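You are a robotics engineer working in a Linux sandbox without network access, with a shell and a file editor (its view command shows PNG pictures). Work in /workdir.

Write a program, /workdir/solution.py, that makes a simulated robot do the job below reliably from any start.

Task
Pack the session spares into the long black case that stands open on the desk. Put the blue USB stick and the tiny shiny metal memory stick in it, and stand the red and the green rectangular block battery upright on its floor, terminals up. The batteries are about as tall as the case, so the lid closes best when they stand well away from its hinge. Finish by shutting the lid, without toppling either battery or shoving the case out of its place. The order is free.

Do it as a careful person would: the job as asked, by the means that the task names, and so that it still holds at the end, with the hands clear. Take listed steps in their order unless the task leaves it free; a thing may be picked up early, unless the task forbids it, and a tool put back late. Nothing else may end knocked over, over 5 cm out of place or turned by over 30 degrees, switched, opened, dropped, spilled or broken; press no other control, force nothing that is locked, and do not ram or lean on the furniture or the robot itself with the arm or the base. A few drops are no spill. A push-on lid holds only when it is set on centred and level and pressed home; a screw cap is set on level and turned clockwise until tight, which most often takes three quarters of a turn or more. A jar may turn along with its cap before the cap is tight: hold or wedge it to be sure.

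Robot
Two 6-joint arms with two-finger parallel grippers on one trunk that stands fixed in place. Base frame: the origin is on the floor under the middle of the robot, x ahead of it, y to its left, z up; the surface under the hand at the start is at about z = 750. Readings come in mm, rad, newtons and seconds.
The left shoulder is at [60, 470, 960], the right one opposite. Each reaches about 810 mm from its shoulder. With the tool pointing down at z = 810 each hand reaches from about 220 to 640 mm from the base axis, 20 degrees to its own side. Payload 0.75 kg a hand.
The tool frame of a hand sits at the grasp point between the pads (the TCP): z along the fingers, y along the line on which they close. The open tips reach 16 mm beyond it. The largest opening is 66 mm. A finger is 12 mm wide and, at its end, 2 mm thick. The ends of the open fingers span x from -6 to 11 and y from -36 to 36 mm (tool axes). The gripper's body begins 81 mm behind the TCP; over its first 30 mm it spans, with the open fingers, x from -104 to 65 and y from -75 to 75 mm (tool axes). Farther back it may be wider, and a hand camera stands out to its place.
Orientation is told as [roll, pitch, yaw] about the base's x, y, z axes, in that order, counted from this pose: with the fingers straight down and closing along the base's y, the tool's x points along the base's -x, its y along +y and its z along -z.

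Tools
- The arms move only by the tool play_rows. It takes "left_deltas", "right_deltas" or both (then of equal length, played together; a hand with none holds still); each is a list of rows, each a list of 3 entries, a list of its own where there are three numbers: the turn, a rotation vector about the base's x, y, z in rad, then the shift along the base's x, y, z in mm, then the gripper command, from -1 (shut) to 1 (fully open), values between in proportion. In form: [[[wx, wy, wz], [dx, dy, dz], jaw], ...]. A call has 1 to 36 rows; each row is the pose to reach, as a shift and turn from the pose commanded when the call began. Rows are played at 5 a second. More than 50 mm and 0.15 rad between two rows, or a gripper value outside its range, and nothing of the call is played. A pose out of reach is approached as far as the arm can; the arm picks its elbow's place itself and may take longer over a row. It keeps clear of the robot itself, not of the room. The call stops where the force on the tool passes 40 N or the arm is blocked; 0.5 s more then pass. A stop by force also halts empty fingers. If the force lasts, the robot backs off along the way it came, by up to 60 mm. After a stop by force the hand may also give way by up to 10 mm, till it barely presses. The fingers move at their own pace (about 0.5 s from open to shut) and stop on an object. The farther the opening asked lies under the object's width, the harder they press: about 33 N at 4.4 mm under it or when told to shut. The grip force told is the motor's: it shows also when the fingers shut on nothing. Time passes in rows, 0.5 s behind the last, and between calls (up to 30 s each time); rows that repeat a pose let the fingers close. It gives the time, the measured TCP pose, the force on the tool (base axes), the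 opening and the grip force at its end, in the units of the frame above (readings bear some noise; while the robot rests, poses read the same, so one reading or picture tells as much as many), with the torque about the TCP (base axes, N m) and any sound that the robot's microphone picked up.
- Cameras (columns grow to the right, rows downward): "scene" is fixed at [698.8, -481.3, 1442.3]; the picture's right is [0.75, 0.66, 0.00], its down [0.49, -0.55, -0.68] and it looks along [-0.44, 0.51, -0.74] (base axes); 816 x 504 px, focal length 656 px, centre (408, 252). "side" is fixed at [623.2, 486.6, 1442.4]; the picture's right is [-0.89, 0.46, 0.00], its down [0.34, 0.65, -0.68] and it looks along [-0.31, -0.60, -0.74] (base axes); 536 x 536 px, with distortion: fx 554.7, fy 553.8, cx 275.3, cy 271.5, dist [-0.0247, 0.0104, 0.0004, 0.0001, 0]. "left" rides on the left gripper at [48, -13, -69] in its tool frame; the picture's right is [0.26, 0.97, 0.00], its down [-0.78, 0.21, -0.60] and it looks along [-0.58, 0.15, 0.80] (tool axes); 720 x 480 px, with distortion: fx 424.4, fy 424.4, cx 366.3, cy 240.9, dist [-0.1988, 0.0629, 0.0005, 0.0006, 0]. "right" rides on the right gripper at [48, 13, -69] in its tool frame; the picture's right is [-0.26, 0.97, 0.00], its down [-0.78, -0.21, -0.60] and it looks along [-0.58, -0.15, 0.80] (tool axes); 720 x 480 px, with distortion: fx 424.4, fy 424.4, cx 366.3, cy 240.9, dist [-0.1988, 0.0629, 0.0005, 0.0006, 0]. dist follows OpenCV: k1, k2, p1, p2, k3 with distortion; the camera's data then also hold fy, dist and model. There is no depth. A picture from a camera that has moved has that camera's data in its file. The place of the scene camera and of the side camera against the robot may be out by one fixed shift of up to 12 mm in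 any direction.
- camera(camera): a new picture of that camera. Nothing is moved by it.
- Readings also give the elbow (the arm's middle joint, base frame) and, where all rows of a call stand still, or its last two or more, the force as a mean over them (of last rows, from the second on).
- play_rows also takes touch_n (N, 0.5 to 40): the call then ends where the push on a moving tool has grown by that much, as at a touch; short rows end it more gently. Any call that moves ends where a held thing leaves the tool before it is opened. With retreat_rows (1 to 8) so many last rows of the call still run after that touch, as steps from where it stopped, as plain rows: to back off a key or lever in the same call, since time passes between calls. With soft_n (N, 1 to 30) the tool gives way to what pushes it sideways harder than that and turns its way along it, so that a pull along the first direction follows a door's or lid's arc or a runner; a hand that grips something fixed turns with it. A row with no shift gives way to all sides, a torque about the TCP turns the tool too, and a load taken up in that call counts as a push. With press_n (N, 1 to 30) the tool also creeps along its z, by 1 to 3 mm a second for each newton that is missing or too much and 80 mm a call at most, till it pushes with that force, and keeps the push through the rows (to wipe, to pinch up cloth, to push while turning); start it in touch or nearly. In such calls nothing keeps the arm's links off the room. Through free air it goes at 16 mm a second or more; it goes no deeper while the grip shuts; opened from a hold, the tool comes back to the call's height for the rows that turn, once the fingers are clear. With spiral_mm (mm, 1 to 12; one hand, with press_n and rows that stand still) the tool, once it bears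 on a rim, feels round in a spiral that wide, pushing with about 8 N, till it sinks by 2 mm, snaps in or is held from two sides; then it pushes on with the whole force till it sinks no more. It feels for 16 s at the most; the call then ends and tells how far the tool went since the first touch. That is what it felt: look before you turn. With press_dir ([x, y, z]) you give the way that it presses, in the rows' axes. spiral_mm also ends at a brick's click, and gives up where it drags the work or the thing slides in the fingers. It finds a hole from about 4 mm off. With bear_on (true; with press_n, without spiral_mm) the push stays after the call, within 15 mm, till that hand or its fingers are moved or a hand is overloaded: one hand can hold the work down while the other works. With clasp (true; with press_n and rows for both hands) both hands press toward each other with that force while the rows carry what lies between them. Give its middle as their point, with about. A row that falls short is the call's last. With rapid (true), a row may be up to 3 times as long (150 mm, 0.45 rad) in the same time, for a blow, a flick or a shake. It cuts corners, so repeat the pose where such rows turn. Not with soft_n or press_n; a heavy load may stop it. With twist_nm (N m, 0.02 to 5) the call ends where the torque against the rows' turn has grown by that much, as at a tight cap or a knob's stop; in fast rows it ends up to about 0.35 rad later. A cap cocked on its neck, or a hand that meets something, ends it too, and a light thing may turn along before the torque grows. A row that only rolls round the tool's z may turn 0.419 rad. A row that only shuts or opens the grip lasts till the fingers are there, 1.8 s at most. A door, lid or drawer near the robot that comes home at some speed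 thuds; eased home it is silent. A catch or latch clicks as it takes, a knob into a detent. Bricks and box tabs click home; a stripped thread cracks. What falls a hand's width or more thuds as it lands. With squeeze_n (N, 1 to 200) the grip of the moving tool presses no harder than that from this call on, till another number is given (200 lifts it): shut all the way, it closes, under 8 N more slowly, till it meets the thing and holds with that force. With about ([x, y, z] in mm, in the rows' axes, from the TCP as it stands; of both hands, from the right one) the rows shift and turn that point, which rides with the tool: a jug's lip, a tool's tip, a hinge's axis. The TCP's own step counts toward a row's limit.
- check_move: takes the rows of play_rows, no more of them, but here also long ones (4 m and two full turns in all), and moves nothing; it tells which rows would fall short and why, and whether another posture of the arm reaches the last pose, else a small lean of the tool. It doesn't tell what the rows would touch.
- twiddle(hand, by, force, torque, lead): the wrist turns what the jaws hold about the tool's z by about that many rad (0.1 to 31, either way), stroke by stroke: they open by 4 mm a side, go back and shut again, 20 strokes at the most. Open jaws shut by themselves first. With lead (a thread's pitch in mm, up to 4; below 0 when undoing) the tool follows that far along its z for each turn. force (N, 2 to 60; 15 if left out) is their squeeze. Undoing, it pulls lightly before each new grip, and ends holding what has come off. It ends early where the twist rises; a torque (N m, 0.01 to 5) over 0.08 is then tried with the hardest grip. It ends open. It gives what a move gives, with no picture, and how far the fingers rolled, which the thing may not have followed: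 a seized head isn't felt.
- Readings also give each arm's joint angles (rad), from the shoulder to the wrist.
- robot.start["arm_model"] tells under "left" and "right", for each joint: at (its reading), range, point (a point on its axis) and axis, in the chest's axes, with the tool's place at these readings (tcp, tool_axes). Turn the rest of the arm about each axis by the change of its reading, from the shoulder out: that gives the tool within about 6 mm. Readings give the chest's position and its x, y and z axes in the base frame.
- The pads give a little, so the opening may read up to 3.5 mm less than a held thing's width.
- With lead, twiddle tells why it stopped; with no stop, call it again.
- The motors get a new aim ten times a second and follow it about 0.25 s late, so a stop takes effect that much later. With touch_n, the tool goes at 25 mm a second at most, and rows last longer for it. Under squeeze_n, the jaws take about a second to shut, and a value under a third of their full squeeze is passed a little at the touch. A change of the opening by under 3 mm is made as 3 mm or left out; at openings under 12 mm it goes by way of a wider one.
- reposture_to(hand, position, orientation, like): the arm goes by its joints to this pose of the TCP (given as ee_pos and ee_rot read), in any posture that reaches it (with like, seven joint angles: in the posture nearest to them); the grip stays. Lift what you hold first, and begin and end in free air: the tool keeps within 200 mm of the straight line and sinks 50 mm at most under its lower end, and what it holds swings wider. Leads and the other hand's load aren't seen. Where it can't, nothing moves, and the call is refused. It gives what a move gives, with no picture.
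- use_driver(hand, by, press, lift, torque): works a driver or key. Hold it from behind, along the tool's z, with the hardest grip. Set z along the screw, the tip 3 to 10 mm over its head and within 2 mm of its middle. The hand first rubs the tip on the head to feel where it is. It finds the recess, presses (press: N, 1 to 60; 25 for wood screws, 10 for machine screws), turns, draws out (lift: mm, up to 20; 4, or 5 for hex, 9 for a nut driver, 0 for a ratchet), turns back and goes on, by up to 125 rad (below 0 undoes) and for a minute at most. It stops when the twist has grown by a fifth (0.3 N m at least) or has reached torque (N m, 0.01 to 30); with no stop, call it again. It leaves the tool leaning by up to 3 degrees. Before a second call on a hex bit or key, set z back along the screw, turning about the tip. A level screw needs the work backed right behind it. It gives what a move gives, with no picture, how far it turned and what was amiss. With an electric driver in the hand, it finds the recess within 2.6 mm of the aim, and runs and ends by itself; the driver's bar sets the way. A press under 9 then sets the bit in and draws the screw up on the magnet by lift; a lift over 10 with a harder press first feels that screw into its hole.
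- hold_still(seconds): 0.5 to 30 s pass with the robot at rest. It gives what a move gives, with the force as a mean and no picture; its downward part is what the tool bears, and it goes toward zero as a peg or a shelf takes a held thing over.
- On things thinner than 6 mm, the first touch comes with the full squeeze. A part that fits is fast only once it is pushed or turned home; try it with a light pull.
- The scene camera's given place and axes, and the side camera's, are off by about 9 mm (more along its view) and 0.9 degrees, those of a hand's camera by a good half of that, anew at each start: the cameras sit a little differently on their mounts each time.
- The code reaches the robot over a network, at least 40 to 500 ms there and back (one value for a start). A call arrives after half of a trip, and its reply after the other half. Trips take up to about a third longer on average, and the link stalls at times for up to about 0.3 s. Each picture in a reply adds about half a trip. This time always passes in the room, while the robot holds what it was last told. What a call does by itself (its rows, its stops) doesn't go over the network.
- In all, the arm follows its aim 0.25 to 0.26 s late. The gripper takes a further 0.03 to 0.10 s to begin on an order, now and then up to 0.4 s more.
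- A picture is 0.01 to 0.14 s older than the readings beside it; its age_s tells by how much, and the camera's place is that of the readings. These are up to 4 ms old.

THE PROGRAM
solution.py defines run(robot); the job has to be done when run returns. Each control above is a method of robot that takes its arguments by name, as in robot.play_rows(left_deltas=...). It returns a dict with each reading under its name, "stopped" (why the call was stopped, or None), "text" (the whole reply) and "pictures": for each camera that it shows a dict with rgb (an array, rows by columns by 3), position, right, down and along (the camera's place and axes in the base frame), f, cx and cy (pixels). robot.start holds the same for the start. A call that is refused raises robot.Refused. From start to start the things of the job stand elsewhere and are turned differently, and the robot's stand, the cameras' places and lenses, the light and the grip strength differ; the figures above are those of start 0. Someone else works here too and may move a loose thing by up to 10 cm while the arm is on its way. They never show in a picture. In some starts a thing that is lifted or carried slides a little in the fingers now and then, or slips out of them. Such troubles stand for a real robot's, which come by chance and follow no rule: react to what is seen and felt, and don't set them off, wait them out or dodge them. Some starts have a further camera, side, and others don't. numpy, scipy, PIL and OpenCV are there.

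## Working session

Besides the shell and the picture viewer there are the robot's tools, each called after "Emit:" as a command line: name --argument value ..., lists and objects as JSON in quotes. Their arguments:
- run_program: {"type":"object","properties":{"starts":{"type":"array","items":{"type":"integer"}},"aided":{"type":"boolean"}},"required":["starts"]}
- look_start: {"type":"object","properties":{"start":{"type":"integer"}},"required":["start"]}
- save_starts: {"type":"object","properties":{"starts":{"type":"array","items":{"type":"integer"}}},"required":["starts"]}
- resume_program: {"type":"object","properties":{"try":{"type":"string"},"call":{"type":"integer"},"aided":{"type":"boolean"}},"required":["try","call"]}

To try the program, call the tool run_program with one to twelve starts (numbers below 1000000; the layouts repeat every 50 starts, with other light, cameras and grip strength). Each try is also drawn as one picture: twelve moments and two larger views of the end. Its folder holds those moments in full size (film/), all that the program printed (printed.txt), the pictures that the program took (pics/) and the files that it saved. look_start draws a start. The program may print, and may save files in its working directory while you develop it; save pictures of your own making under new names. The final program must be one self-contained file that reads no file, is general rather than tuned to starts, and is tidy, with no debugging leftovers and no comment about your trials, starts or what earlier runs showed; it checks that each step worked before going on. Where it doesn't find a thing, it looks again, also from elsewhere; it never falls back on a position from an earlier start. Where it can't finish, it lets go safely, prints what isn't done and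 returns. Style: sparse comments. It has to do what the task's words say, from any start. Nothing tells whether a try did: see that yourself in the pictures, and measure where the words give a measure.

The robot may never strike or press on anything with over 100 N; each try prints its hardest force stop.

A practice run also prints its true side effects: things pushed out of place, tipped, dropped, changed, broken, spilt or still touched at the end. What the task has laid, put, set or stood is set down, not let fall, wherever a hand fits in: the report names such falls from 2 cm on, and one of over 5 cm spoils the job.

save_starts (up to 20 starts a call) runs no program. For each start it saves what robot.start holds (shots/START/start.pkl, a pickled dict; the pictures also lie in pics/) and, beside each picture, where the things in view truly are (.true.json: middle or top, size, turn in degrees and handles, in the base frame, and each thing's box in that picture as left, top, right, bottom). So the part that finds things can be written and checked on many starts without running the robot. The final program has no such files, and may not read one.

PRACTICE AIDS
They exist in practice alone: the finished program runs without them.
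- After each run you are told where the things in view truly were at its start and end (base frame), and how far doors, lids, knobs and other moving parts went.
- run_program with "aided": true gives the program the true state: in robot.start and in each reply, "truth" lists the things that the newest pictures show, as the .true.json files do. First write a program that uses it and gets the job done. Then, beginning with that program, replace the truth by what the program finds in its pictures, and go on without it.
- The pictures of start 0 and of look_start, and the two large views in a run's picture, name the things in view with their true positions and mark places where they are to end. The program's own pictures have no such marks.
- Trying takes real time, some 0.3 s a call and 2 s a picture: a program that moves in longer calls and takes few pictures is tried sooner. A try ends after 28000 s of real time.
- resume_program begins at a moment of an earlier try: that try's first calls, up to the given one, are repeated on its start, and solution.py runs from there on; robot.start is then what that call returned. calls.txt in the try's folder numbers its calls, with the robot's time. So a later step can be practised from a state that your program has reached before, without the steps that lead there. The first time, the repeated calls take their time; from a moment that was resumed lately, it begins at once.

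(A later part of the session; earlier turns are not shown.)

```bash
cd /workdir && wc -l src/*.py && cat src/e_plan.py
```

```text
  194 src/a_geom.py
  353 src/b_view.py
  134 src/c_rig.py
  335 src/d_scene.py
  242 src/e_plan.py
  316 src/f_job.py
 1574 total


PLINTH = Box([0, 0, 780], [320, 1400, 110])
LONGEST_SPAN = 588.0
HOVER, LOOSE, EMPTY, SLIDE = 65.0, 9.0, 2.0, 16.0
ASTRIDE = 28.0
LID_LOW, LID_PLAY = np.radians(9), np.radians(5)


def probes(load, step, caution):
    """Points on the hand and its load: place, share of the opening that shifts it, and margin to keep."""
    rows = []
    for side in (-1, 1):
        finger = finger_points(0, side, step)
        rows.append(np.insert(np.vstack([finger, finger.reshape(2, -1, 3).mean(0)]), 3, side / 2, 1))
    rows = np.vstack(rows + [np.insert(box.surface(3.6 * step), 3, 0, 1) for box in GRIPPER])
    rows = np.c_[rows, 1.5 + 0.07 * caution * (TIP_Z - rows[:, 2])]
    return np.vstack([rows] + ([np.insert(load.surface(1.4 * step), [3, 3], [0, 1.5], 1)] if load else []))


class Space:
    """Tells how freely an arm, maybe with a load, moves among the things on the desk."""

    def __init__(self, scene, arm, thing=None, load=None, lid_angle=None, lid=True):
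        self.scene, self.arm = scene, arm
        self.fine, self.coarse = probes(load, 5, scene.caution), probes(load, 22, scene.caution)
        other = scene.rig.pose(scene.rig.other(arm))
        self.solids = [PLINTH] + [box.moved(*other).grown(15) for box in GRIPPER]
        self.solids += [item.box for item in scene.things if item.box and item is not thing]
        self.solids += scene.case.walls() + [scene.case.opened(lid_angle).lid()] * lid
        self.bounds = [(corners.min(0) - 35, corners.max(0) + 35) for corners in map(Box.corners, self.solids)]

    def room(self, q, gap, landing=False, rough=False):
        """The least distance to anything, beyond the margins; when landing, the tips and the load may touch down."""
        points = self.coarse if rough else self.fine
        margins = np.r_[points[:, 4], [34] * 6]
        ground = np.where(landing & (margins < 3.5), -np.inf, DESK - 6 * landing)
        R, p, _, joints = self.arm.chain(q.reshape(-1, 6))
        spread = R[..., 1] * np.broadcast_to(gap, q.shape[:-1]).reshape(-1, 1)
        frames, least = np.concatenate([R, spread[..., None], p[..., None]], 2).swapaxes(0, 1), np.zeros(len(p))
        forearm = np.linspace(joints[:, 4].T, joints[:, 2].T, 6, axis=-1)
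        for part in np.array_split(np.arange(len(p)), len(p) * len(points) // 20000 + 1):
            cloud = np.concatenate([frames[:, part] @ np.insert(points[:, :4], 4, 1, 1).T, forearm[:, part]], 2)
            columns = np.float32(cloud).reshape(3, -1)
            distance, low, high = self.scene.clutter_distance(columns), columns.min(1, initial=1e4), columns.max(1, initial=-1e4)
            for solid, (start, end) in zip(self.solids, self.bounds):
                if (start < high).all() and (end > low).all():
                    distance = np.minimum(distance, solid.distance(columns))
            least[part] = (np.minimum(distance.reshape(cloud.shape[1:]), cloud[2] - ground) - margins).min(1)
        return least.reshape(q.shape[:-1])

    def strokes(self, q, gap, costs):
        """Of many short paths, those that are free, the cheapest first, as (cost, index)."""
        def tightness(room):
            return np.where(room > 0, 2.5 * ramp(room, 8, 0) ** 2, np.inf)

        smooth = np.abs(np.diff(q, axis=1)).max((1, 2)) < 0.4
        costs, gap = np.where(smooth, costs + strain(self.arm, q).max(1), np.inf), np.broadcast_to(gap, len(q))
        order, waiting = np.argsort(costs)[:np.isfinite(costs).sum()], []
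        # each is checked roughly first, and in full only when it comes to the top
        while len(order) or waiting:
            if len(order) and (not waiting or costs[order[0]] < waiting[0][0]):
                part, order = order[:200], order[200:]
                guesses = costs[part] + tightness(self.room(q[part, -1], gap[part], True, True))
                waiting = sorted(waiting + [(guess, i, False) for guess, i in zip(guesses, part) if guess < np.inf])
                continue
            cost, i, checked = heapq.heappop(waiting)
            if checked:
                yield cost, i
            elif (cost := costs[i] + tightness(self.room(q[i], gap[i], True).min())) < np.inf:
                heapq.heappush(waiting, (cost, i, True))

    def route(self, start, goal, gap):
        """Joint angles from start to goal, by the shortest and lowest free way through sampled poses."""
        arm, ends = self.arm, np.array([start, goal])
        end_room, end_p = self.room(ends, gap), arm.chain(ends)[1]

        def free(q):
            away = np.linalg.norm(arm.chain(q)[1][:, None] - end_p, axis=-1)
            return self.room(q, gap) > np.minimum(12, (end_room - 1.5 + 0.2 * away).min(1))

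        def passable(a, b):
            path = resample(arm, np.array([a, b]), 10, 0.08)
            return np.isfinite(strain(arm, path[1:-1], 0.5)).all() and free(path[::4]).all() and free(path).all()

        random, nodes, known = np.random.default_rng(0), ends, {}
        for count, wide in ((0, 0), (120, 0.6), (400, 1.3)):
            R, p = arm.chain(start + np.clip(random.uniform(-0.3, 1.3, (count, 1)), 0, 1) * (goal - start))[:2]
            q = arm.solve(turn(random.normal(0, 0.2 * wide, (count, 3))) @ R,
                          p + wide * random.uniform([-150, -150, -20], [150, 150, 170], (count, 3)))
            q = q[np.isfinite(strain(arm, q))]
            nodes = np.vstack([nodes, q[free(q)]]) if len(q) else nodes
            p = arm.chain(nodes)[1]
            lengths = np.linalg.norm(p[:, None] - p, axis=-1) + 60 * np.abs(nodes[:, None] - nodes).max(-1) + 20
            lengths *= 1 + (p[:, None, 2] + p[:, 2] - 2 * DESK) / 400
            for _ in range(250):
                for edge, good in known.items():
                    lengths[edge] *= good
                before, way = dijkstra(lengths, indices=1, return_predecessors=True)[1], [0]
                while before[way[-1]] >= 0:
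                    way.append(before[way[-1]])
                if way[-1] != 1:
                    break
                for a, b in zip(way, way[1:]):
                    if (a, b) not in known:
                        known[a, b] = known[b, a] = passable(nodes[a], nodes[b])
                    if not known[a, b]:
                        break
                else:
                    return nodes[way[1:]]
        raise Trouble(f"no free way for the {arm.name} arm")


def strain(arm, q, caution=1.0):
    """A cost for postures near the ends of the arm's range; infinite beyond them."""
    read = q - arm.errors[:6]
    spare = np.minimum(read - arm.range[:, 0], arm.range[:, 1] - read).min(-1)
    bend, pitch = np.moveaxis(((q - arm.zero) * arm.signs)[..., [2, 4]], -1, 0)
    upper, fore, _ = arm.lengths
    span = np.sqrt(upper ** 2 + fore ** 2 + 2 * upper * fore * np.cos(bend))
    cost = 2 * ramp(span, 520, LONGEST_SPAN) ** 2 + ramp(pitch, 0.7, 0.3) ** 2 + ramp(spare, 0.35, 0.08) ** 2
    return np.where((caution * span < LONGEST_SPAN) & (pitch > 0.3 * caution) & (spare > 0.08 * caution), cost, np.inf)


def straight(arm, R, p, back):
    """Joint angles along straight lines that end at tool poses and begin by a vector back from them."""
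    return arm.solve(R[..., None, :, :], p[..., None, :] + np.linspace(1, 0, 6)[:, None] * back[..., None, :])


def lowest(R, points):
    return (points @ R.swapaxes(-1, -2))[..., 2].min(-1)


def tips(gap):
    return np.array([[x, y, TIP_Z] for x in FINGER[0, 1:3] for y in (-gap / 2 - 2, gap / 2 + 2)])


class Grasp:
    """A way to take a thing: the path in, the opening on it, and the thing's width and block in the hand."""

    def __init__(self, arm, thing, path, opening, width, load, cost):
        self.arm, self.thing, self.path, self.opening = arm, thing, path, opening
        self.width, self.load, self.cost = width, load, cost
        self.posture = thing.box.R


def grasps(scene, arm, thing, lid_angle=None):
    """The ways in which an arm can take a thing, the best first."""
    box = thing.box
    wide, long = sorted(np.argsort(np.abs(box.R[2]))[:2], key=lambda k: box.half[k])
    length, width, height = 2 * box.half[long], 2 * box.half[wide], 2 * np.abs(box.R[2]) @ box.half
    upright, thin = height > length, height < 10
    if thin:
        choices = np.r_[-60:61:12, 90], np.r_[-12:13:6], [0, -11, 11]
    elif upright:
        choices = np.r_[-30:121:15], [0, -9, 9], [4, 14]
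    else:
        choices = [-15, 0, 15], [0, -9, 9], [0, -9, 9]
    askew, roll, shift, flip, tilt = combinations(*choices, [0, 180], np.arange(-48, 49, 6))
    across = askew > (60 if thin else 45)
    slant = np.radians(askew - 90 * across)
    widths = np.where(across, length, width)
    openings = widths / np.cos(slant) + (12 if thin else 20) * np.abs(np.tan(slant)) + 16
    costs = (slant / (0.6 if thin else 0.4)) ** 2 + (tilt / 45) ** 2 + (roll / (7 if thin else 9)) ** 2 + (shift / (10 if upright else 14)) ** 2 + 0.6 * across
    costs[(thin & across & ((roll != 0) | (shift != 0))) | (openings > WIDEST) | (np.abs(slant) > (1.1 if thin else 0.6))] = np.inf
    heading = np.arctan2(box.R[1, long], box.R[0, long]) + np.radians(flip + askew)
    R = yawed(heading) @ rolled(np.radians(roll)) @ pitched(np.radians(tilt)) @ DOWNWARD
    spots = box.centre + np.outer(shift, UP if upright else box.R[:, long])
    p = spots - R @ [TIP_X, 0, TIP_Z - min(height / 3, 10)]
    if not upright:
        p[:, 2] = box.centre[2] - height / 2 + np.clip(0.5 * height - 3, 0, 4) - lowest(R, tips(width + 10))
    q = straight(arm, R, p, -HOVER * R[..., 2])
    costs += 0.15 * np.abs(q[:, 0] - scene.rig.joints(arm)).max(1)
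    for cost, i in Space(scene, arm, thing, None, lid_angle).strokes(q, openings, costs):
        squared = box.moved(np.eye(3), -spots[i]).moved(yawed(slant[i]), spots[i] - p[i])
        yield Grasp(arm, thing, q[i], openings[i], widths[i], squared.moved(R[i].T, 0), cost)


def set_down(scene, grasp, spots, costs, posture):
    """The best path to put a held thing on one of some spots in a posture, as (cost, path); None if there is none."""
    arm, thing, load = grasp.arm, grasp.thing, grasp.load
    leans = [0] if thing.standing else [0, -15, 15, -30, 30, -45, 45]
    spot, yaw, lean, along = combinations(range(len(spots)), np.radians(np.arange(0, 360, 15 - 5 * thing.standing)), leans, [0, 1])
    spot = spot.astype(int)
    R = scene.case.R @ yawed(yaw) @ posture @ load.R.T @ pitched(np.radians(lean))
    p = spots[spot] - R @ load.centre
    p[:, 2] = spots[spot, 2] - lowest(R, np.vstack([load.corners(), tips(grasp.width)]))
    back = np.where(along[:, None] > 0, -R[..., 2], UP)
    q = straight(arm, R, p, back * (RIM + SLIDE + 8 - spots[spot, 2:]) / np.maximum(back[:, 2:], 0.3))
    costs = costs[spot] + (lean / 20) ** 2 + 0.1 * along + 0.15 * np.abs(q[:, 0] - grasp.path[0]).max(1)
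    costs[(back[:, 2] < 0.5) | (R[:, 2, 2] > -0.4) | (along * back[:, 2] > 0.97)] = np.inf
    for cost, i in Space(scene, arm, thing, load, LID_OPEN - LID_PLAY if scene.case.angle < 1 else None).strokes(q, grasp.width + LOOSE, costs):
        return cost, q[i]


def berths(scene, thing):
    """Spots on the case's floor and their costs: sticks in one half, batteries in the other and far from the hinge."""
    x, y = combinations([-22, -18, -14, -10, -6] if thing.standing else [-6, 0, 6], np.arange(-80, 81, 10))
    spots = scene.case.point(np.c_[x, scene.battery_side * y, np.full(len(x), FLOOR)])
    if not thing.standing:
        return spots, (y + 80) / 50, np.eye(3)
    packed = [other for other in scene.things if other.packed]
    costs = (80 - y) / 50 if any(other.standing for other in packed) else ((y - 25) / 14) ** 2
    costs += sum(8 * ramp(other.box.distance(spots.T), 32, 12) for other in packed if not other.standing)
    return spots, costs + ((x + 24) / 14) ** 2, np.eye(3)


def lid_sweep(scene, arm, start, end):
    """The best path of an arm whose fingers slip astride its end of the lid, swing it and slip off."""
    angles = np.linspace(start, end, 14)
    flip, dip, veer, radius = combinations([1, -1], np.radians([22, 28, 34]), np.radians(np.arange(-30, 31, 10)), [88, 78])
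    z = np.stack([np.sin(veer) * np.cos(dip), -arm.side * np.cos(veer) * np.cos(dip), -np.sin(dip)], -1)[:, None]
    lids = pitched(np.r_[[start] * 3, angles, [end] * 3])
    outward = arm.side * (103 + np.r_[45, 30, 15, 0 * angles, 15, 30, 45])
    spots = HINGE + 3 * lids[..., 2] - radius[:, None, None] * lids[..., 0] + np.outer(outward, [0, 1, 0])
    y = unit(lids[..., 2] - z * dot(lids[..., 2], z)[..., None]) * flip[:, None, None]
    R = scene.case.R @ np.stack([np.cross(y, z), y, z + 0 * y], -1)
    q = arm.solve(R, scene.case.point(spots) - R @ [TIP_X, 0, TIP_Z - 11])
    costs = (veer / 0.4) ** 2 + np.abs(dip - 0.49) * 3 + (88 - radius) / 20 + 0.1 * np.abs(q[:, 0] - scene.rig.joints(arm)).max(1)
    for cost, i in Space(scene, arm, lid=False).strokes(q, ASTRIDE, costs):
        return cost, q[i]


def desk_spots(scene, arm, posture):
    """Spots on the desk beside the case that an arm reaches with ease, and their costs."""
    x, y = combinations([-20, 15, 50], [190, 230, 270, 310])
    return scene.case.point(np.c_[x, arm.side * y, np.full(len(x), DESK)]), np.abs(y - 230) / 80, posture


def vantage(scene, point, side):
    """The arm and joint angles that give a hand's camera the best sight of a point from a side; None if there are none."""
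    yaw, tilt, roll, far = combinations(np.arange(0, 360, 20), np.arange(-30, 31, 15), [-25, 0, 25], [1, 1.5])
    R = yawed(np.radians(yaw)) @ rolled(np.radians(roll)) @ pitched(np.radians(tilt)) @ DOWNWARD
    p = point - far[:, None] * (R @ [-45, 0, 125])
    sight = unit(p + R @ GRIPPER[2].centre - point)
    hidden = np.min([box.entry(point, sight) for box in scene.case.walls() + [scene.case.lid()]], axis=0) < 300
    options = []
    for arm in scene.rig.arms.values():
        q = np.repeat(arm.solve(R, p)[:, None], 2, 1)
        costs = np.where(hidden, np.inf, 8 * (1 - sight @ side) + 2 * far + 0.2 * np.abs(q[:, 0] - scene.rig.joints(arm)).max(1))
        options += [(cost, arm, q[i, 0]) for cost, i in islice(Space(scene, arm).strokes(q, WIDEST + 20, costs), 1)]
    return min(options, key=lambda option: option[0])[1:] if options else None
```

```bash
cd /workdir && cat src/f_job.py
```

```text
MOST_TRIES, MOST_TROUBLES = 8, 12


class Job:
    """The steps of the job, each with its checks, and the way back in after one went wrong."""

    def __init__(self, robot):
        self.rig = Rig(robot)
        self.scene = Scene(self.rig)
        self.arms = list(self.rig.arms.values())
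        self.grasp = self.lid_holder = None
        self.shut = False

    def carries(self, arm):
        return bool(self.grasp) and self.grasp.arm is arm

    def go(self, arm, goal):
        if self.carries(arm):
            slid = self.grasp.load.moved(np.eye(3), SLIDE * UP)
            space, gap, step = Space(self.scene, arm, self.grasp.thing, slid), self.rig.gap(arm), 20
        else:
            space, gap, step = Space(self.scene, arm), max(arm.opening, self.rig.gap(arm)), 28
        self.rig.move({arm: space.route(self.rig.joints(arm), goal, gap)}, step)

    def park(self, arm):
        """Move a hand out of the way; with a load, it waits low over the desk."""
        goal = self.rig.rest(arm)
        if self.carries(arm):
            landing = set_down(self.scene, self.grasp, *desk_spots(self.scene, arm, self.grasp.posture))
            goal = landing[1][0] if landing else goal
        if np.abs(self.rig.joints(arm) - goal).max() > 0.15:
            self.go(arm, goal)

    def look(self, *names):
        views = [self.rig.look(name) for name in names]
        for view in views:
            self.scene.mask_robot(view)
            self.scene.mask_case(view)
        return views

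    def look_at(self, points, side=UP):
        views = []
        for point in points:
            found = vantage(self.scene, point, side)
            if found:
                arm, q = found
                self.park(self.rig.other(arm))
                self.go(arm, q)
                if arm.opening < WIDEST:
                    self.rig.grip(arm, WIDEST, 1)
                views += self.look(arm.name)
        return views

    def explore(self):
        """Find the case, the things and the clutter anew; what isn't seen well is looked for from nearer by."""
        scene, views = self.scene, self.rig.survey()
        for view in views:
            scene.mask_robot(view)
        if scene.lid_handled and scene.lid_down(views):
            scene.case = scene.case.opened(0)
            raise Trouble("the lid has fallen shut")
        scene.find_case(views)
        for view in views:
            scene.mask_case(view)
        loose = [thing for thing in scene.things if not thing.packed]
        for thing in loose:
            thing.box = scene.search(thing, views)
        scene.map_clutter(views)
        for spots in ([[-10, 45], [-10, -45]], [[110, 70], [110, -70], [-55, 130], [-55, -130]],
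                      [[0, 330], [170, 330], [0, -330], [170, -330]]):
            missing = [thing for thing in loose if not thing.box and thing.tries < MOST_TRIES]
            if missing:
                views += self.look_at(scene.case.point(np.insert(spots, 2, FLOOR + 5, 1)))
            for thing in missing:
                thing.box = scene.search(thing, views)
        for thing in loose:
            if thing.box and (thing.toppled() or scene.case.holds(thing.box.centre)):
                views += self.look_at([thing.box.centre])
                thing.box = scene.search(thing, views)
        lead = sum((2 * thing.standing - 1) * scene.case.local(thing.box.centre)[1] for thing in loose if thing.box)
        scene.battery_side = scene.battery_side or (1 if lead >= 0 else -1)

    def find_terminals(self, thing):
        """Look at both ends of a battery, and turn its block so that its z points to the terminals."""
        ends, scores = [thing.box, thing.box.flipped()], []
        for box in ends:
            views = self.look_at([box.centre + box.R[:, 2] * box.half[2]], unit(box.R[:, 2] + 1.1 * UP))
            scores.append(self.scene.terminals(thing, box, views, 0.45))
        say("ends", scores)
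        thing.box = ends[np.argmax(scores)]

    def check_case(self):
        if self.scene.case_moved(self.look(*self.rig.fixed)):
            raise Trouble("the case is not where it was")

    def confirm(self, thing, arm, within):
        quality, box = self.scene.refit(thing, self.look(arm.name))
        say("confirm", thing.name, quality, box and box.centre - thing.box.centre)
        if quality > 0.7 * SURE and np.linalg.norm(box.centre - thing.box.centre) < (within if quality > SURE else 4):
            return box
        if thing.tries < 3 or quality > SURE:
            raise Trouble(f"{thing.name} is not where it was")
        return thing.box

    def plan(self, thing, arm, target, lid_angle=None):
        """The cheapest grasp by which an arm brings a thing to a target, as (cost, grasp); None if there is none."""
        best = None
        for grasp in islice(grasps(self.scene, arm, thing, lid_angle), 40):
            if best and grasp.cost + 1 > best[0]:
                break
            landing = set_down(self.scene, grasp, *target)
            if landing and (not best or grasp.cost + landing[0] < best[0]):
                best = grasp.cost + landing[0], grasp
        return best

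    def choose(self, thing):
        """A grasp, its target, and whether the lid must be held out of the way. The desk serves as a halfway stop."""
        scene = self.scene
        for posture, scene.caution in product([None] + thing.postures, (1.0, 0.4)):
            options = []
            for arm in self.arms:
                target = berths(scene, thing) if posture is None else desk_spots(scene, arm, posture)
                plan = self.plan(thing, arm, target)
                options += [(*plan, target, False)] if plan else []
                if (not plan or plan[1].cost > 2.5) and not scene.case.holds(thing.box.centre):
                    plan = self.plan(thing, arm, target, LID_LOW)
                    options += [(plan[0] + 2, plan[1], target, True)] if plan else []
            say("choose", thing.name, posture is None, scene.caution, [(o[0], o[1].cost, o[1].arm.name, o[3]) for o in options])
            if options:
                return min(options, key=lambda option: option[0])[1:]
        thing.tries += 3
        raise Trouble(f"{thing.name} is out of reach")

    def swing_lid(self, arm, angle, let_go):
        rig, scene = self.rig, self.scene
        self.park(rig.other(arm))
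        sweep = lid_sweep(scene, arm, scene.case.angle + LID_PLAY * bool(self.lid_holder), angle + LID_PLAY)
        if not sweep:
            raise Trouble("the lid is out of reach")
        path = sweep[1]
        if not self.lid_holder:
            arm.opening = ASTRIDE
            self.go(arm, path[0])
            rig.settle(arm, path[0], 1.5)
            self.check_case()
            rig.move({arm: path[1:4]}, 10)
        self.lid_holder, scene.lid_handled = arm, True
        rig.move({arm: path[4:-3]}, 8)
        scene.case = scene.case.opened(angle)
        if let_go:
            rig.move({arm: path[-3:]}, 5)
            self.lid_holder = None

    def pick(self, grasp, target):
        rig, arm, thing = self.rig, grasp.arm, grasp.thing
        arm.opening = max(grasp.opening, 45)
        self.go(arm, grasp.path[0])
        thing.box = self.confirm(thing, arm, 15)
        plan = self.plan(thing, arm, target)
        if not plan:
            raise Trouble(f"{thing.name} is out of reach")
        grasp = plan[1]
        arm.opening = grasp.opening
        self.go(arm, grasp.path[0])
        rig.move({arm: grasp.path[1:3]}, 10)
        self.confirm(thing, arm, 4)
        R, p = arm.chain(grasp.path[-1])[:2]
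        above = arm.solve(R, p + (0 if thing.standing else 6) * UP)
        rig.move({arm: np.vstack([grasp.path[3:-1], above])}, 8)
        rig.settle(arm, above, 1.5)
        if not thing.standing:
            rig.move({arm: arm.solve(R, p - 3 * UP)}, 5, True)
        say("at grasp", rig.pose(arm)[1] - arm.chain(grasp.path[-1])[1], grasp.cost, grasp.opening)
        rig.grip(arm, 0, 5)
        say("gap", rig.gap(arm), grasp.width)
        if not -4.5 < rig.gap(arm) - grasp.width < 8:
            raise Trouble(f"{thing.name} was missed")
        grasp.load = grasp.load.moved(np.eye(3), (p - rig.pose(arm)[1]) @ R * [1, 0, 1])
        self.grasp, thing.box = grasp, None
        rig.move({arm: grasp.path[::-1]}, 10)

    def put(self, target):
        rig, scene, grasp = self.rig, self.scene, self.grasp
        arm, thing = grasp.arm, grasp.thing
        self.park(rig.other(arm))
        landing = set_down(scene, grasp, *target)
        if not landing:
            raise Trouble(f"there is no room for {thing.name}")
        path = landing[1]
        R, p = arm.chain(path[-1])[:2]
        box = thing.settled(grasp.load.moved(R, p), target[0][0, 2])
        self.go(arm, path[0])
        rig.settle(arm, path[0], 1.5)
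        if scene.case.holds(box.centre):
            self.check_case()
        rig.move({arm: np.vstack([path[1:-1], arm.solve(R, p - UP)])}, 8, True)
        # the joints may stick short of the floor, and a thing that has slid in the fingers touches down early
        if 2.5 < rig.pose(arm)[1][2] - p[2] < 10:
            rig.move({arm: arm.solve(R, p - 6 * UP)}, 8, True)
        short = rig.pose(arm)[1][2] - p[2]
        say("down", rig.pose(arm)[1] - p, rig.reading[arm.name + "_contact_force"], landing[0], rig.gap(arm))
        if rig.gap(arm) < EMPTY:
            raise Trouble(f"{thing.name} has slipped out")
        if short > 26:
            raise Trouble(f"{thing.name} came down on something")
        rig.grip(arm, max(grasp.width, rig.gap(arm)) + LOOSE, 4)
        self.grasp, thing.box, thing.packed = None, box, scene.case.holds(box.centre)
        say("put", scene.case.local(box.centre))
        rig.move({arm: path[-2::-1]}, 10)
        self.park(arm)

    def pack(self, thing):
        thing.doubtful |= thing.toppled()
        if thing.doubtful:
            self.find_terminals(thing)
        for arm in self.arms:
            self.park(arm)
        grasp, target, lower = self.choose(thing)
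        helper = self.rig.other(grasp.arm)
        if lower:
            self.swing_lid(helper, LID_LOW, False)
        self.pick(grasp, target)
        if lower:
            self.swing_lid(helper, LID_OPEN, True)
        self.put(target)
        self.scene.caution = 1.0

    def inspect(self):
        """Check that the batteries stand in the case with their terminals up."""
        for thing in self.scene.things:
            if thing.packed and thing.standing:
                sides = (self.look_at([thing.box.centre + 10 * UP], unit(UP + [-0.2, lean, 0])) for lean in (0, 0.7, -0.7))
                thing.packed = any(self.scene.terminals(thing, thing.box, views, 0) > SURE for views in sides)
                if not thing.packed:
                    thing.doubtful = True
                    raise Trouble(f"{thing.name} does not stand where it was put")

    def shut_lid(self):
        """Lower the lid, feel with a light touch that it is down, and see that it has not stayed up."""
        rig, scene = self.rig, self.scene
        for arm in self.arms:
            self.park(arm)
        arm = min(self.arms, key=lambda arm: (lid_sweep(scene, arm, scene.case.angle, LID_LOW + LID_PLAY) or [np.inf])[0])
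        self.swing_lid(arm, LID_LOW, True)
        scene.case = scene.case.opened(0)
        R, p = rig.pose(arm)
        tip = lowest(R, tips(ASTRIDE))
        spot = np.r_[p[:2], RIM + 3 - tip] + scene.case.R @ [0, -55 * arm.side, 0]
        rig.move({arm: arm.solve(R, np.array([[*p[:2], spot[2] + 22], spot + 22 * UP, spot]))}, 8, True)
        ajar = rig.pose(arm)[1][2] + tip - (RIM + 6)
        say("ajar", ajar, rig.reading[arm.name + "_contact_force"])
        rig.move({arm: arm.solve(R, spot + 35 * UP)}, 10)
        self.park(arm)
        if not scene.lid_down(self.look(*HANDS, *rig.fixed)):
            scene.case = scene.case.opened(LID_OPEN)
            raise Trouble("the lid has stayed up")
        self.shut = ajar < 8

    def back_off(self):
        """Take the hands out from wherever a step broke off, leave the lid open and set down what is held."""
        rig = self.rig
        if self.grasp and rig.gap(self.grasp.arm) < EMPTY:
            self.grasp = None
        for arm in self.arms:
            if arm.opening == 0 and not self.carries(arm):
                rig.grip(arm, min(rig.gap(arm) + 12, WIDEST), 2)
            R, p = rig.pose(arm)
            if arm is not self.lid_holder and (self.carries(arm) or Space(self.scene, arm).room(rig.joints(arm), rig.gap(arm)) < 15):
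                path = straight(arm, R, p, -50 * R[:, 2])[::-1]
                rig.move({arm: path[np.isfinite(path).all(1)]}, 10)
        if self.lid_holder:
            self.swing_lid(self.lid_holder, LID_OPEN, True)
        if self.grasp:
            self.put(desk_spots(self.scene, self.grasp.arm, self.grasp.posture))
        for arm in self.arms:
            self.park(arm)
            arm.opening = WIDEST

    def pack_all(self):
        """Sticks go in first, then the batteries; of each pair the one that is nearer to a shoulder."""
        def turn_of_thing(thing):
            return thing.standing, min(np.linalg.norm(thing.box.centre - arm.shoulder) for arm in self.arms)

        while waiting := [thing for thing in self.scene.things if not thing.packed and thing.tries < MOST_TRIES]:
            if not any(thing.box for thing in waiting):
                waiting[0].tries += 4
                raise Trouble(f"{waiting[0].name} was not found")
            thing = min((thing for thing in waiting if thing.box), key=turn_of_thing)
            thing.tries += 1
            self.pack(thing)

    def work(self):
        for troubles in range(MOST_TROUBLES + 1):
            try:
                if troubles and self.scene.case:
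                    self.back_off()
                if troubles < MOST_TROUBLES and not (self.scene.case and self.scene.case.angle == 0):
                    self.explore()
                    self.pack_all()
                    self.inspect()
                    self.shut_lid()
                break
            except Trouble as trouble:
                print(f"Starting over: {trouble}")
                say("TROUBLE", trouble)
        for thing in self.scene.things:
            if not thing.packed:
                print(f"Not done: {thing.name} is not packed.")
        if not self.shut:
            print("Not done: the lid is not shut.")


def run(robot):
    Job(robot).work()
```

```bash
cd /workdir && cat src/a_geom.py src/c_rig.py; cat ks.py
```

```text
"""Pack two sticks and two block batteries into the open case and shut its lid."""
import heapq
from itertools import islice, product

import cv2
import numpy as np
from scipy import ndimage
from scipy.sparse.csgraph import dijkstra
from scipy.spatial.transform import Rotation

DESK = 750.0
UP = np.array([0.0, 0.0, 1.0])
DOWNWARD = np.diag([-1.0, 1.0, -1.0])
CUBE = np.array([[a, b, c] for a in (-1, 1) for b in (-1, 1) for c in (-1, 1)], float)
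HANDS = ("left", "right")
WIDEST = 66.0


def turn(vector):
    return Rotation.from_rotvec(vector).as_matrix()


def turn_of(matrix):
    return Rotation.from_matrix(matrix).as_rotvec()


def yawed(angle):
    return turn(np.multiply.outer(angle, UP))


def pitched(angle):
    return turn(np.multiply.outer(angle, [0.0, 1.0, 0.0]))


def rolled(angle):
    return turn(np.multiply.outer(angle, [1.0, 0.0, 0.0]))


def combinations(*choices):
    return np.array(np.meshgrid(*choices), float).reshape(len(choices), -1)


def aimed(yaw, roll=0.0, pitch=0.0):
    """Tool attitude from angles in degrees, counted from fingers straight down."""
    return turn(np.radians([roll, pitch, 0.0])) @ yawed(np.radians(yaw)) @ DOWNWARD


def unit(v):
    return v / (np.linalg.norm(v, axis=-1, keepdims=True) + 1e-12)


def dot(a, b):
    return (a * b).sum(-1)


def apply(matrix, v):
    return (matrix @ v[..., None])[..., 0]


def skew(v):
    return np.cross(np.eye(3), v[..., None, :])


def proper(matrix):
    u, _, vt = np.linalg.svd(matrix)
    return u @ vt


def blur(image, sigma):
    return cv2.GaussianBlur(image, (0, 0), sigma)


def disk(radius):
    return cv2.getStructuringElement(cv2.MORPH_ELLIPSE, (2 * radius + 1, 2 * radius + 1))


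def ramp(value, low, high):
    return np.clip((value - low) / (high - low), 0, 1)


class Box:
    """A solid block; its turn and centre may be stacks of several poses."""

    def __init__(self, centre, size, R=np.eye(3)):
        self.centre, self.half, self.R = np.asarray(centre, float), np.asarray(size, float) / 2, R

    def moved(self, R, p):
        return Box(apply(R, self.centre) + p, 2 * self.half, R @ self.R)

    def flipped(self):
        return Box(self.centre, 2 * self.half, self.R * [-1, 1, -1])

    def grown(self, by):
        return Box(self.centre, 2 * (self.half + by), self.R)

    def corners(self):
        return self.centre + (CUBE * self.half) @ self.R.T

    def surface(self, step):
        grid = np.meshgrid(*[np.linspace(-1, 1, int(2 * half / step) + 2) for half in self.half])
        grid = np.stack(grid, -1).reshape(-1, 3)
        return self.centre + (grid[np.abs(grid).max(1) == 1] * self.half) @ self.R.T

    def distance(self, columns):
        """Distances of points, given as three rows of coordinates; 0 inside."""
        beyond = np.abs(self.R.T.astype(np.float32) @ columns - np.float32(self.centre @ self.R)[:, None])
        beyond = np.maximum(beyond - np.float32(self.half)[:, None], 0) ** 2
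        return np.sqrt(beyond[0] + beyond[1] + beyond[2])

    def entry(self, origin, rays):
        """How far along each ray it is first met."""
        start, along = (origin - self.centre) @ self.R, rays @ self.R + 1e-9
        near = ((-np.sign(along) * self.half - start) / along).max(-1)
        far = ((np.sign(along) * self.half - start) / along).min(-1)
        return np.where((near < far) & (far > 0), near, 1e4)


class Trouble(Exception):
    """A step did not go as planned."""


class Arm:
    """Kinematics of one arm, with the errors between its readings and its true pose."""

    JOINTS = [0, 1, 3, 4, 5, 6]
    SAGGING = [1, 2, 3, 4]

    def __init__(self, name, start):
        model = start["arm_model"][name]
        chest = np.array(start["chest position"])
        self.name = name
        self.side = 1 if name == "left" else -1
        self.at = np.array(model["at"])[self.JOINTS]
        self.range = np.array(model["range"])[self.JOINTS]
        self.axes = unit(np.array(model["axis"])[self.JOINTS])
        self.points = np.array(model["point"])[self.JOINTS] + chest
        self.tcp = np.array(model["tcp"]) + chest
        self.attitude = proper(np.array(model["tool_axes"]).T)
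        self.shoulder, elbow, wrist = self.points[[1, 2, 4]]
        self.lengths = np.linalg.norm([elbow - self.shoulder, wrist - elbow, self.tcp - wrist], axis=1)
        self.signs = np.sign([self.axes[0, 2], 1, 1, self.axes[3] @ (wrist - elbow), 1,
                              self.axes[5] @ self.attitude[:, 2]])
        self.zero = np.zeros(6)
        self.zero = self.at - self.solve(self.attitude, self.tcp)
        # joint offsets, sag under gravity, turn and shift of the camera on its mount
        self.errors = np.zeros(16)

    def chain(self, q):
        """Tool pose, joint axes and points on them, for joint angles q."""
        R = np.broadcast_to(np.eye(3), q.shape[:-1] + (3, 3))
        t = np.zeros(q.shape[:-1] + (3,))
        axes, points = [], []
        for k, (axis, point) in enumerate(zip(self.axes, self.points)):
            axes.append(R @ axis)
            points.append(R @ point + t)
            R = R @ turn(np.multiply.outer(q[..., k] - self.at[k], axis))
            t = points[-1] - R @ point
        return R @ self.attitude, R @ self.tcp + t, np.stack(axes, -2), np.stack(points, -2)

    def solve(self, R, p):
        """Elbow-up joint angles for a tool pose; NaN where it is out of reach."""
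        upper, fore, hand = self.lengths
        z = R[..., 2]
        wrist = p - hand * z - self.shoulder
        azimuth = np.arctan2(wrist[..., 1], wrist[..., 0])
        span = np.linalg.norm(wrist, axis=-1)
        with np.errstate(invalid="ignore"):
            lean = np.arccos(wrist[..., 2] / span) - np.arccos((upper ** 2 + span ** 2 - fore ** 2) / (2 * upper * span))
            bend = np.arccos((span ** 2 - upper ** 2 - fore ** 2) / (2 * upper * fore))
        c, s, slope = np.cos(azimuth), np.sin(azimuth), lean + bend
        forearm = np.stack([c * np.sin(slope), s * np.sin(slope), np.cos(slope)], -1)
        level = np.stack([-s, c, 0 * c], -1)
        hinge = unit(np.cross(forearm, z))
        roll = np.arctan2(dot(np.cross(level, hinge), forearm), dot(level, hinge))
        pitch = np.arccos(np.clip(dot(forearm, z), -1, 1))
        spin = np.arctan2(dot(np.cross(hinge, R[..., 1]), z), dot(hinge, R[..., 1]))
        return np.stack([azimuth, lean, bend, roll, pitch, spin], -1) * self.signs + self.zero

    def moments(self, q):
        R, p, axes, points = self.chain(q)
        weight = p - R @ [25.0, 0.0, 110.0]
        return dot(np.cross(weight[..., None, :] - points, -UP), axes) / 300

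    def offsets(self, q):
        sag = np.zeros(6)
        sag[self.SAGGING] = self.errors[6:10]
        return self.errors[:6] + sag * self.moments(q)

    def true_pose(self, R, p, q):
        """Where something on the hand truly is that is read at (R, p) with joint angles q."""
        read_R, read_p = self.chain(q)[:2]
        true_R, true_p = self.chain(q + self.offsets(q))[:2]
        change = true_R @ read_R.T
        return change @ R, change @ (p - read_p) + true_p


class Rig:
    """Moves the arms along paths of true joint angles, and takes calibrated pictures."""

    # how far a joint trails its command: by friction, and by its share of the hand's weight
    FRICTION = np.array([3, 16.5, 6.5, 2.4, 3, 4]) / 1000
    SAG = np.array([0, -16, -3, -19, -14, 0]) / 1000

    def __init__(self, robot):
        self.robot, self.reading = robot, robot.start
        self.arms = {name: Arm(name, robot.start) for name in HANDS}
        self.calibration = Calibration(self.arms)
        self.fixed = [name for name in robot.start["pictures"] if name not in HANDS]
        self.clicked = False
        for arm in self.arms.values():
            arm.opening, arm.way = WIDEST, np.zeros(6)
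            self.track(arm)
        for name in HANDS:
            self.calibration.add(View(name, robot.start["pictures"][name], self.reading, self.arms[name]))

    def track(self, arm):
        """Reckon the commanded pose from the readings of an arm that rests in free air."""
        arm.goal = joints_of(self.reading, arm)
        arm.command = arm.goal + self.FRICTION * arm.way + self.SAG * arm.moments(arm.goal)

    def joints(self, arm):
        q = joints_of(self.reading, arm)
        return q + arm.offsets(q)

    def pose(self, arm):
        return arm.chain(self.joints(arm))[:2]

    def other(self, arm):
        return next(other for other in self.arms.values() if other is not arm)

    def gap(self, arm):
        return self.reading[arm.name + "_finger_gap"]

    def commands(self, arm, path, step):
        """Commanded joint angles, row by row, that make the arm follow a path."""
        commands, way = [arm.command], arm.way
        goals = resample(arm, np.vstack([arm.goal, path - arm.offsets(path)]), step, min(step / 200, 0.11))
        for goal, change in zip(goals[1:], np.diff(goals, axis=0)):
            way = np.clip(way + change / 0.002, -1, 1)
            commands.append(goal + self.FRICTION * way + self.SAG * arm.moments(goal))
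        arm.goal, arm.way = goals[-1], way
        return resample(arm, np.array(commands), 45, 0.135)[1:]

    def send(self, rows):
        try:
            self.reading = self.robot.play_rows(**{arm.name + "_deltas": deltas for arm, deltas in rows.items()})
        except self.robot.Refused as refusal:
            raise Trouble(f"a move was refused: {refusal}")
        self.clicked |= "click" in str(self.reading.get("heard"))
        if self.reading["stopped"]:
            for arm in rows:
                arm.goal = arm.command = joints_of(self.reading, arm)
                arm.way = np.clip(-self.SAG * arm.moments(arm.goal) / self.FRICTION, -1, 1)
            raise Trouble(self.reading["stopped"])

    def move(self, paths, step=25.0, touching=False):
        """Play paths, with rows at most step mm apart; a move that ends touching keeps its push."""
        commands = {arm: self.commands(arm, np.atleast_2d(path), step) for arm, path in paths.items()}
        count = max(map(len, commands.values())) + 1
        for first in range(0, count, 36):
            rows = {}
            for arm, qs in commands.items():
                part = qs[np.minimum(np.arange(first, min(first + 36, count)), len(qs) - 1)]
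                R, p = arm.chain(np.vstack([arm.command, part]))[:2]
                rows[arm] = [[list(w), list(d), jaw_of(arm.opening)] for w, d in zip(turn_of(R[1:] @ R[0].T), p[1:] - p[0])]
                arm.command = part[-1]
            self.send(rows)
            for arm in paths:
                if np.linalg.norm(arm.chain(arm.command)[1] - read_pose(self.reading, arm)[1]) > 65:
                    self.track(arm)
                    raise Trouble(f"the {arm.name} arm fell short")
        if not touching:
            for arm in paths:
                self.track(arm)

    def settle(self, arm, q, within=1.2):
        R, p = arm.chain(q)[:2]
        for _ in range(3):
            now_R, now_p = self.pose(arm)
            if np.linalg.norm(now_p - p) < within and np.linalg.norm(turn_of(now_R @ R.T)) < within / 100:
                break
            self.move({arm: q}, 8)

    def grip(self, arm, opening, rows=3):
        openings = np.r_[np.linspace(self.gap(arm), opening, rows + 1)[1:], opening]
        arm.opening = opening
        self.send({arm: [[[0.0] * 3, [0.0] * 3, jaw_of(width)] for width in openings]})

    def look(self, name, refine=True):
        picture = self.robot.camera(camera=name)["pictures"][name]
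        view = View(name, picture, self.reading, self.arms.get(name))
        self.calibration.add(view)
        if refine and view.arm:
            self.calibration.refine(view)
        return view

    def rest(self, arm):
        return arm.solve(aimed(-45 * arm.side), np.array([320, 380 * arm.side, DESK + 215]))

    def survey(self):
        """Look at the desk from several sides, calibrate with the pictures, and return those that could be placed."""
        arms, views = list(self.arms.values()), self.calibration.views
        calibrated = bool(self.calibration.matches)
        first = len(views) * calibrated
        for x, y, yaw, pitch in ((370, 230, 0, 0), (450, 250, 80, 0), (560, 230, 150, -20)):
            self.move({arm: arm.solve(aimed(-yaw * arm.side, 0, pitch), np.array([x, y * arm.side, DESK + 215]))
                       for arm in arms})
            for name in HANDS:
                self.look(name, calibrated)
        self.move({arm: self.rest(arm) for arm in arms})
        for name in list(HANDS) + self.fixed:
            self.look(name, calibrated)
        if calibrated:
            return views[first:]
        self.calibration.restart()
        return [view for i, view in enumerate(views) if self.calibration.support(i)]


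def jaw_of(opening):
    return float(np.clip(2 * opening / WIDEST - 1, -1, 1))


def resample(arm, path, step, angle):
    """A path of joint angles, filled in so that the tool's steps stay under a length and an angle."""
    R, p = arm.chain(path)[:2]
    turns = np.maximum(np.linalg.norm(turn_of(R[1:] @ R[:-1].transpose(0, 2, 1)), axis=1), 0.7 * np.abs(np.diff(path, axis=0)).max(1))
    counts = np.maximum(np.linalg.norm(np.diff(p, axis=0), axis=1) / step, turns / angle).astype(int) + 1
    return np.vstack([path[:1]] + [np.linspace(a, b, n + 1)[1:] for a, b, n in zip(path, path[1:], counts)])
"""kinematic dry run of the job on truth layouts: ks.py mode layouts"""
exec(open('dv.py').read())
import copy,traceback
np.set_printoptions(precision=0,suppress=True,linewidth=200,sign=' ')
mode=sys.argv[1]; V=len(sys.argv)>3
def say(*a):
    if V: print('   ',*a)
class FakeRig(Rig):
    def __init__(s,real):
        s.arms=real.arms; s.fixed=[]; s.q={a.name:s.rest(a) for a in s.arms.values()}; s.g={n:66 for n in HANDS}; s.reading={n+'_contact_force':0 for n in HANDS}; s.rows=0; s.job=None
        for a in s.arms.values(): a.opening=66
    def joints(s,arm): return s.q[arm.name]
    def gap(s,arm): return s.g[arm.name]
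    def move(s,paths,step=25,touching=False):
        for a,p in paths.items():
            p=np.atleast_2d(p); assert np.isfinite(p).all(),'nan path'
            s.rows+=len(resample(a,np.vstack([s.q[a.name],p]),step,.11))+3; s.q[a.name]=p[-1]
            if a.opening: s.g[a.name]=a.opening
    def settle(s,*a): pass
    def grip(s,arm,o,rows=3): arm.opening=o; s.g[arm.name]=o or s.width
class Dry(Job):
    def __init__(s,sc):
        s.rig=sc.rig=FakeRig(sc.rig); s.scene=sc; s.arms=list(s.rig.arms.values()); s.grasp=s.lid_holder=None; s.shut=False; s.o=''
    def look(s,*n): return []
    def explore(s):
        s.rig.move({a:s.rig.rest(a) for a in s.arms})
    def check_case(s): pass
    def confirm(s,th,*a): return th.box
    def find_terminals(s,th):
        for box in (th.box,th.box.flipped()):
            if not vantage(s.scene,box.centre+box.R[:,2]*box.half[2],unit(box.R[:,2]+UP)): s.o+='(blind)'
    def inspect(s):
        for t in s.scene.things:
            if t.packed and t.standing: s.look_at([t.box.centre+10*UP],unit(UP+[-.2,0,0]))
        s.rig.clicked=True
    def pick(s,g,t):
        s.rig.width=g.width; _p=s.plan
        def plan(*a):
            r=_p(*a)
            if r: s.rig.width=r[1].width
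            return r
        s.plan=plan
        try: Job.pick(s,g,t)
        finally: del s.plan
        g=s.grasp; R,p=g.arm.chain(g.path[-1])[:2]
        s.o+='|%s%s%s%s%.1f t%2.0f h%2.0f'%(g.thing.name[4],g.arm.name[0],'L' if s.lid_holder else ' ','!' if s.scene.caution<1 else ' ',g.cost,np.degrees(np.arccos(-R[2,2])),(p+R@[4,0,16])[2]-750)
    def put(s,t):
        th=s.grasp.thing; Job.put(s,t); s.o+=' %3.0f,%3.0f%s'%(*s.scene.case.local(th.box.centre)[:2],'~' if th.toppled() else '')
def free_spot(sc,th,rng,near,rad):
    for _ in range(999):
        a=rng.uniform(0,6.3); c=near+rad*np.sqrt(rng.uniform(.1,1))*np.array([np.cos(a),np.sin(a),0]); b=Box(c,th.size,th.box.R)
        P=np.float32(b.surface(5).T); loc=sc.case.local(c)
        if -66<loc[0]<180 and min(x.distance(P).min() for x in [sc.case.body()]+[t.box for t in sc.things if t is not th])>15 and sc.clutter_distance(P).min()>15: return b
a=sys.argv[2]
for l in (range(*map(int,a.split(':'))) if ':' in a else map(int,a.split(','))):
    sc=true_scene(l); t0=time.time(); rng=np.random.default_rng(l); o=''
    if mode=='moved':
        for th in sc.things: th.box=free_spot(sc,th,rng,th.box.centre,100)
    if mode in('lying','lyingin','stickin'):
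        for th,c in zip(sc.things[2:],([0,-55,759.5],[6,-10,757.5])): th.box=Box(sc.case.point(c),th.size,yawed(np.pi/2)); th.packed=True
        for th in sc.things[:1]:
            R=yawed(rng.uniform(0,6.3))@th.postures[1]; c=th.box.centre*[1,1,0]+[0,0,759]
            if mode=='lyingin': c=sc.case.point([rng.uniform(-15,15),rng.uniform(40,70),764])
            th.box=Box(c,th.size,R)
    if mode!='plain': o=' '.join('%.0f,%.0f'%tuple(sc.case.local(t.box.centre)[:2]) for t in sc.things if not t.packed)
    sc.battery_side=1; job=Dry(sc)
    def print(*a,**k):
        job.o+=' <'+str(a[0]).replace('Starting over: ','')[:45]+'>'
        if V: sys.stdout.write(' '.join(map(str,a))+'\n')
    if V: say=lambda *a:sys.stdout.write('   '+' '.join(map(str,a))+'\n')
    try: job.work()
    except Exception: job.o+=traceback.format_exc()
    sys.stdout.write('%2d %s %s %.0fs %.0fs\n'%(l,o,job.o,job.rig.rows/5,time.time()-t0)); sys.stdout.flush()
```

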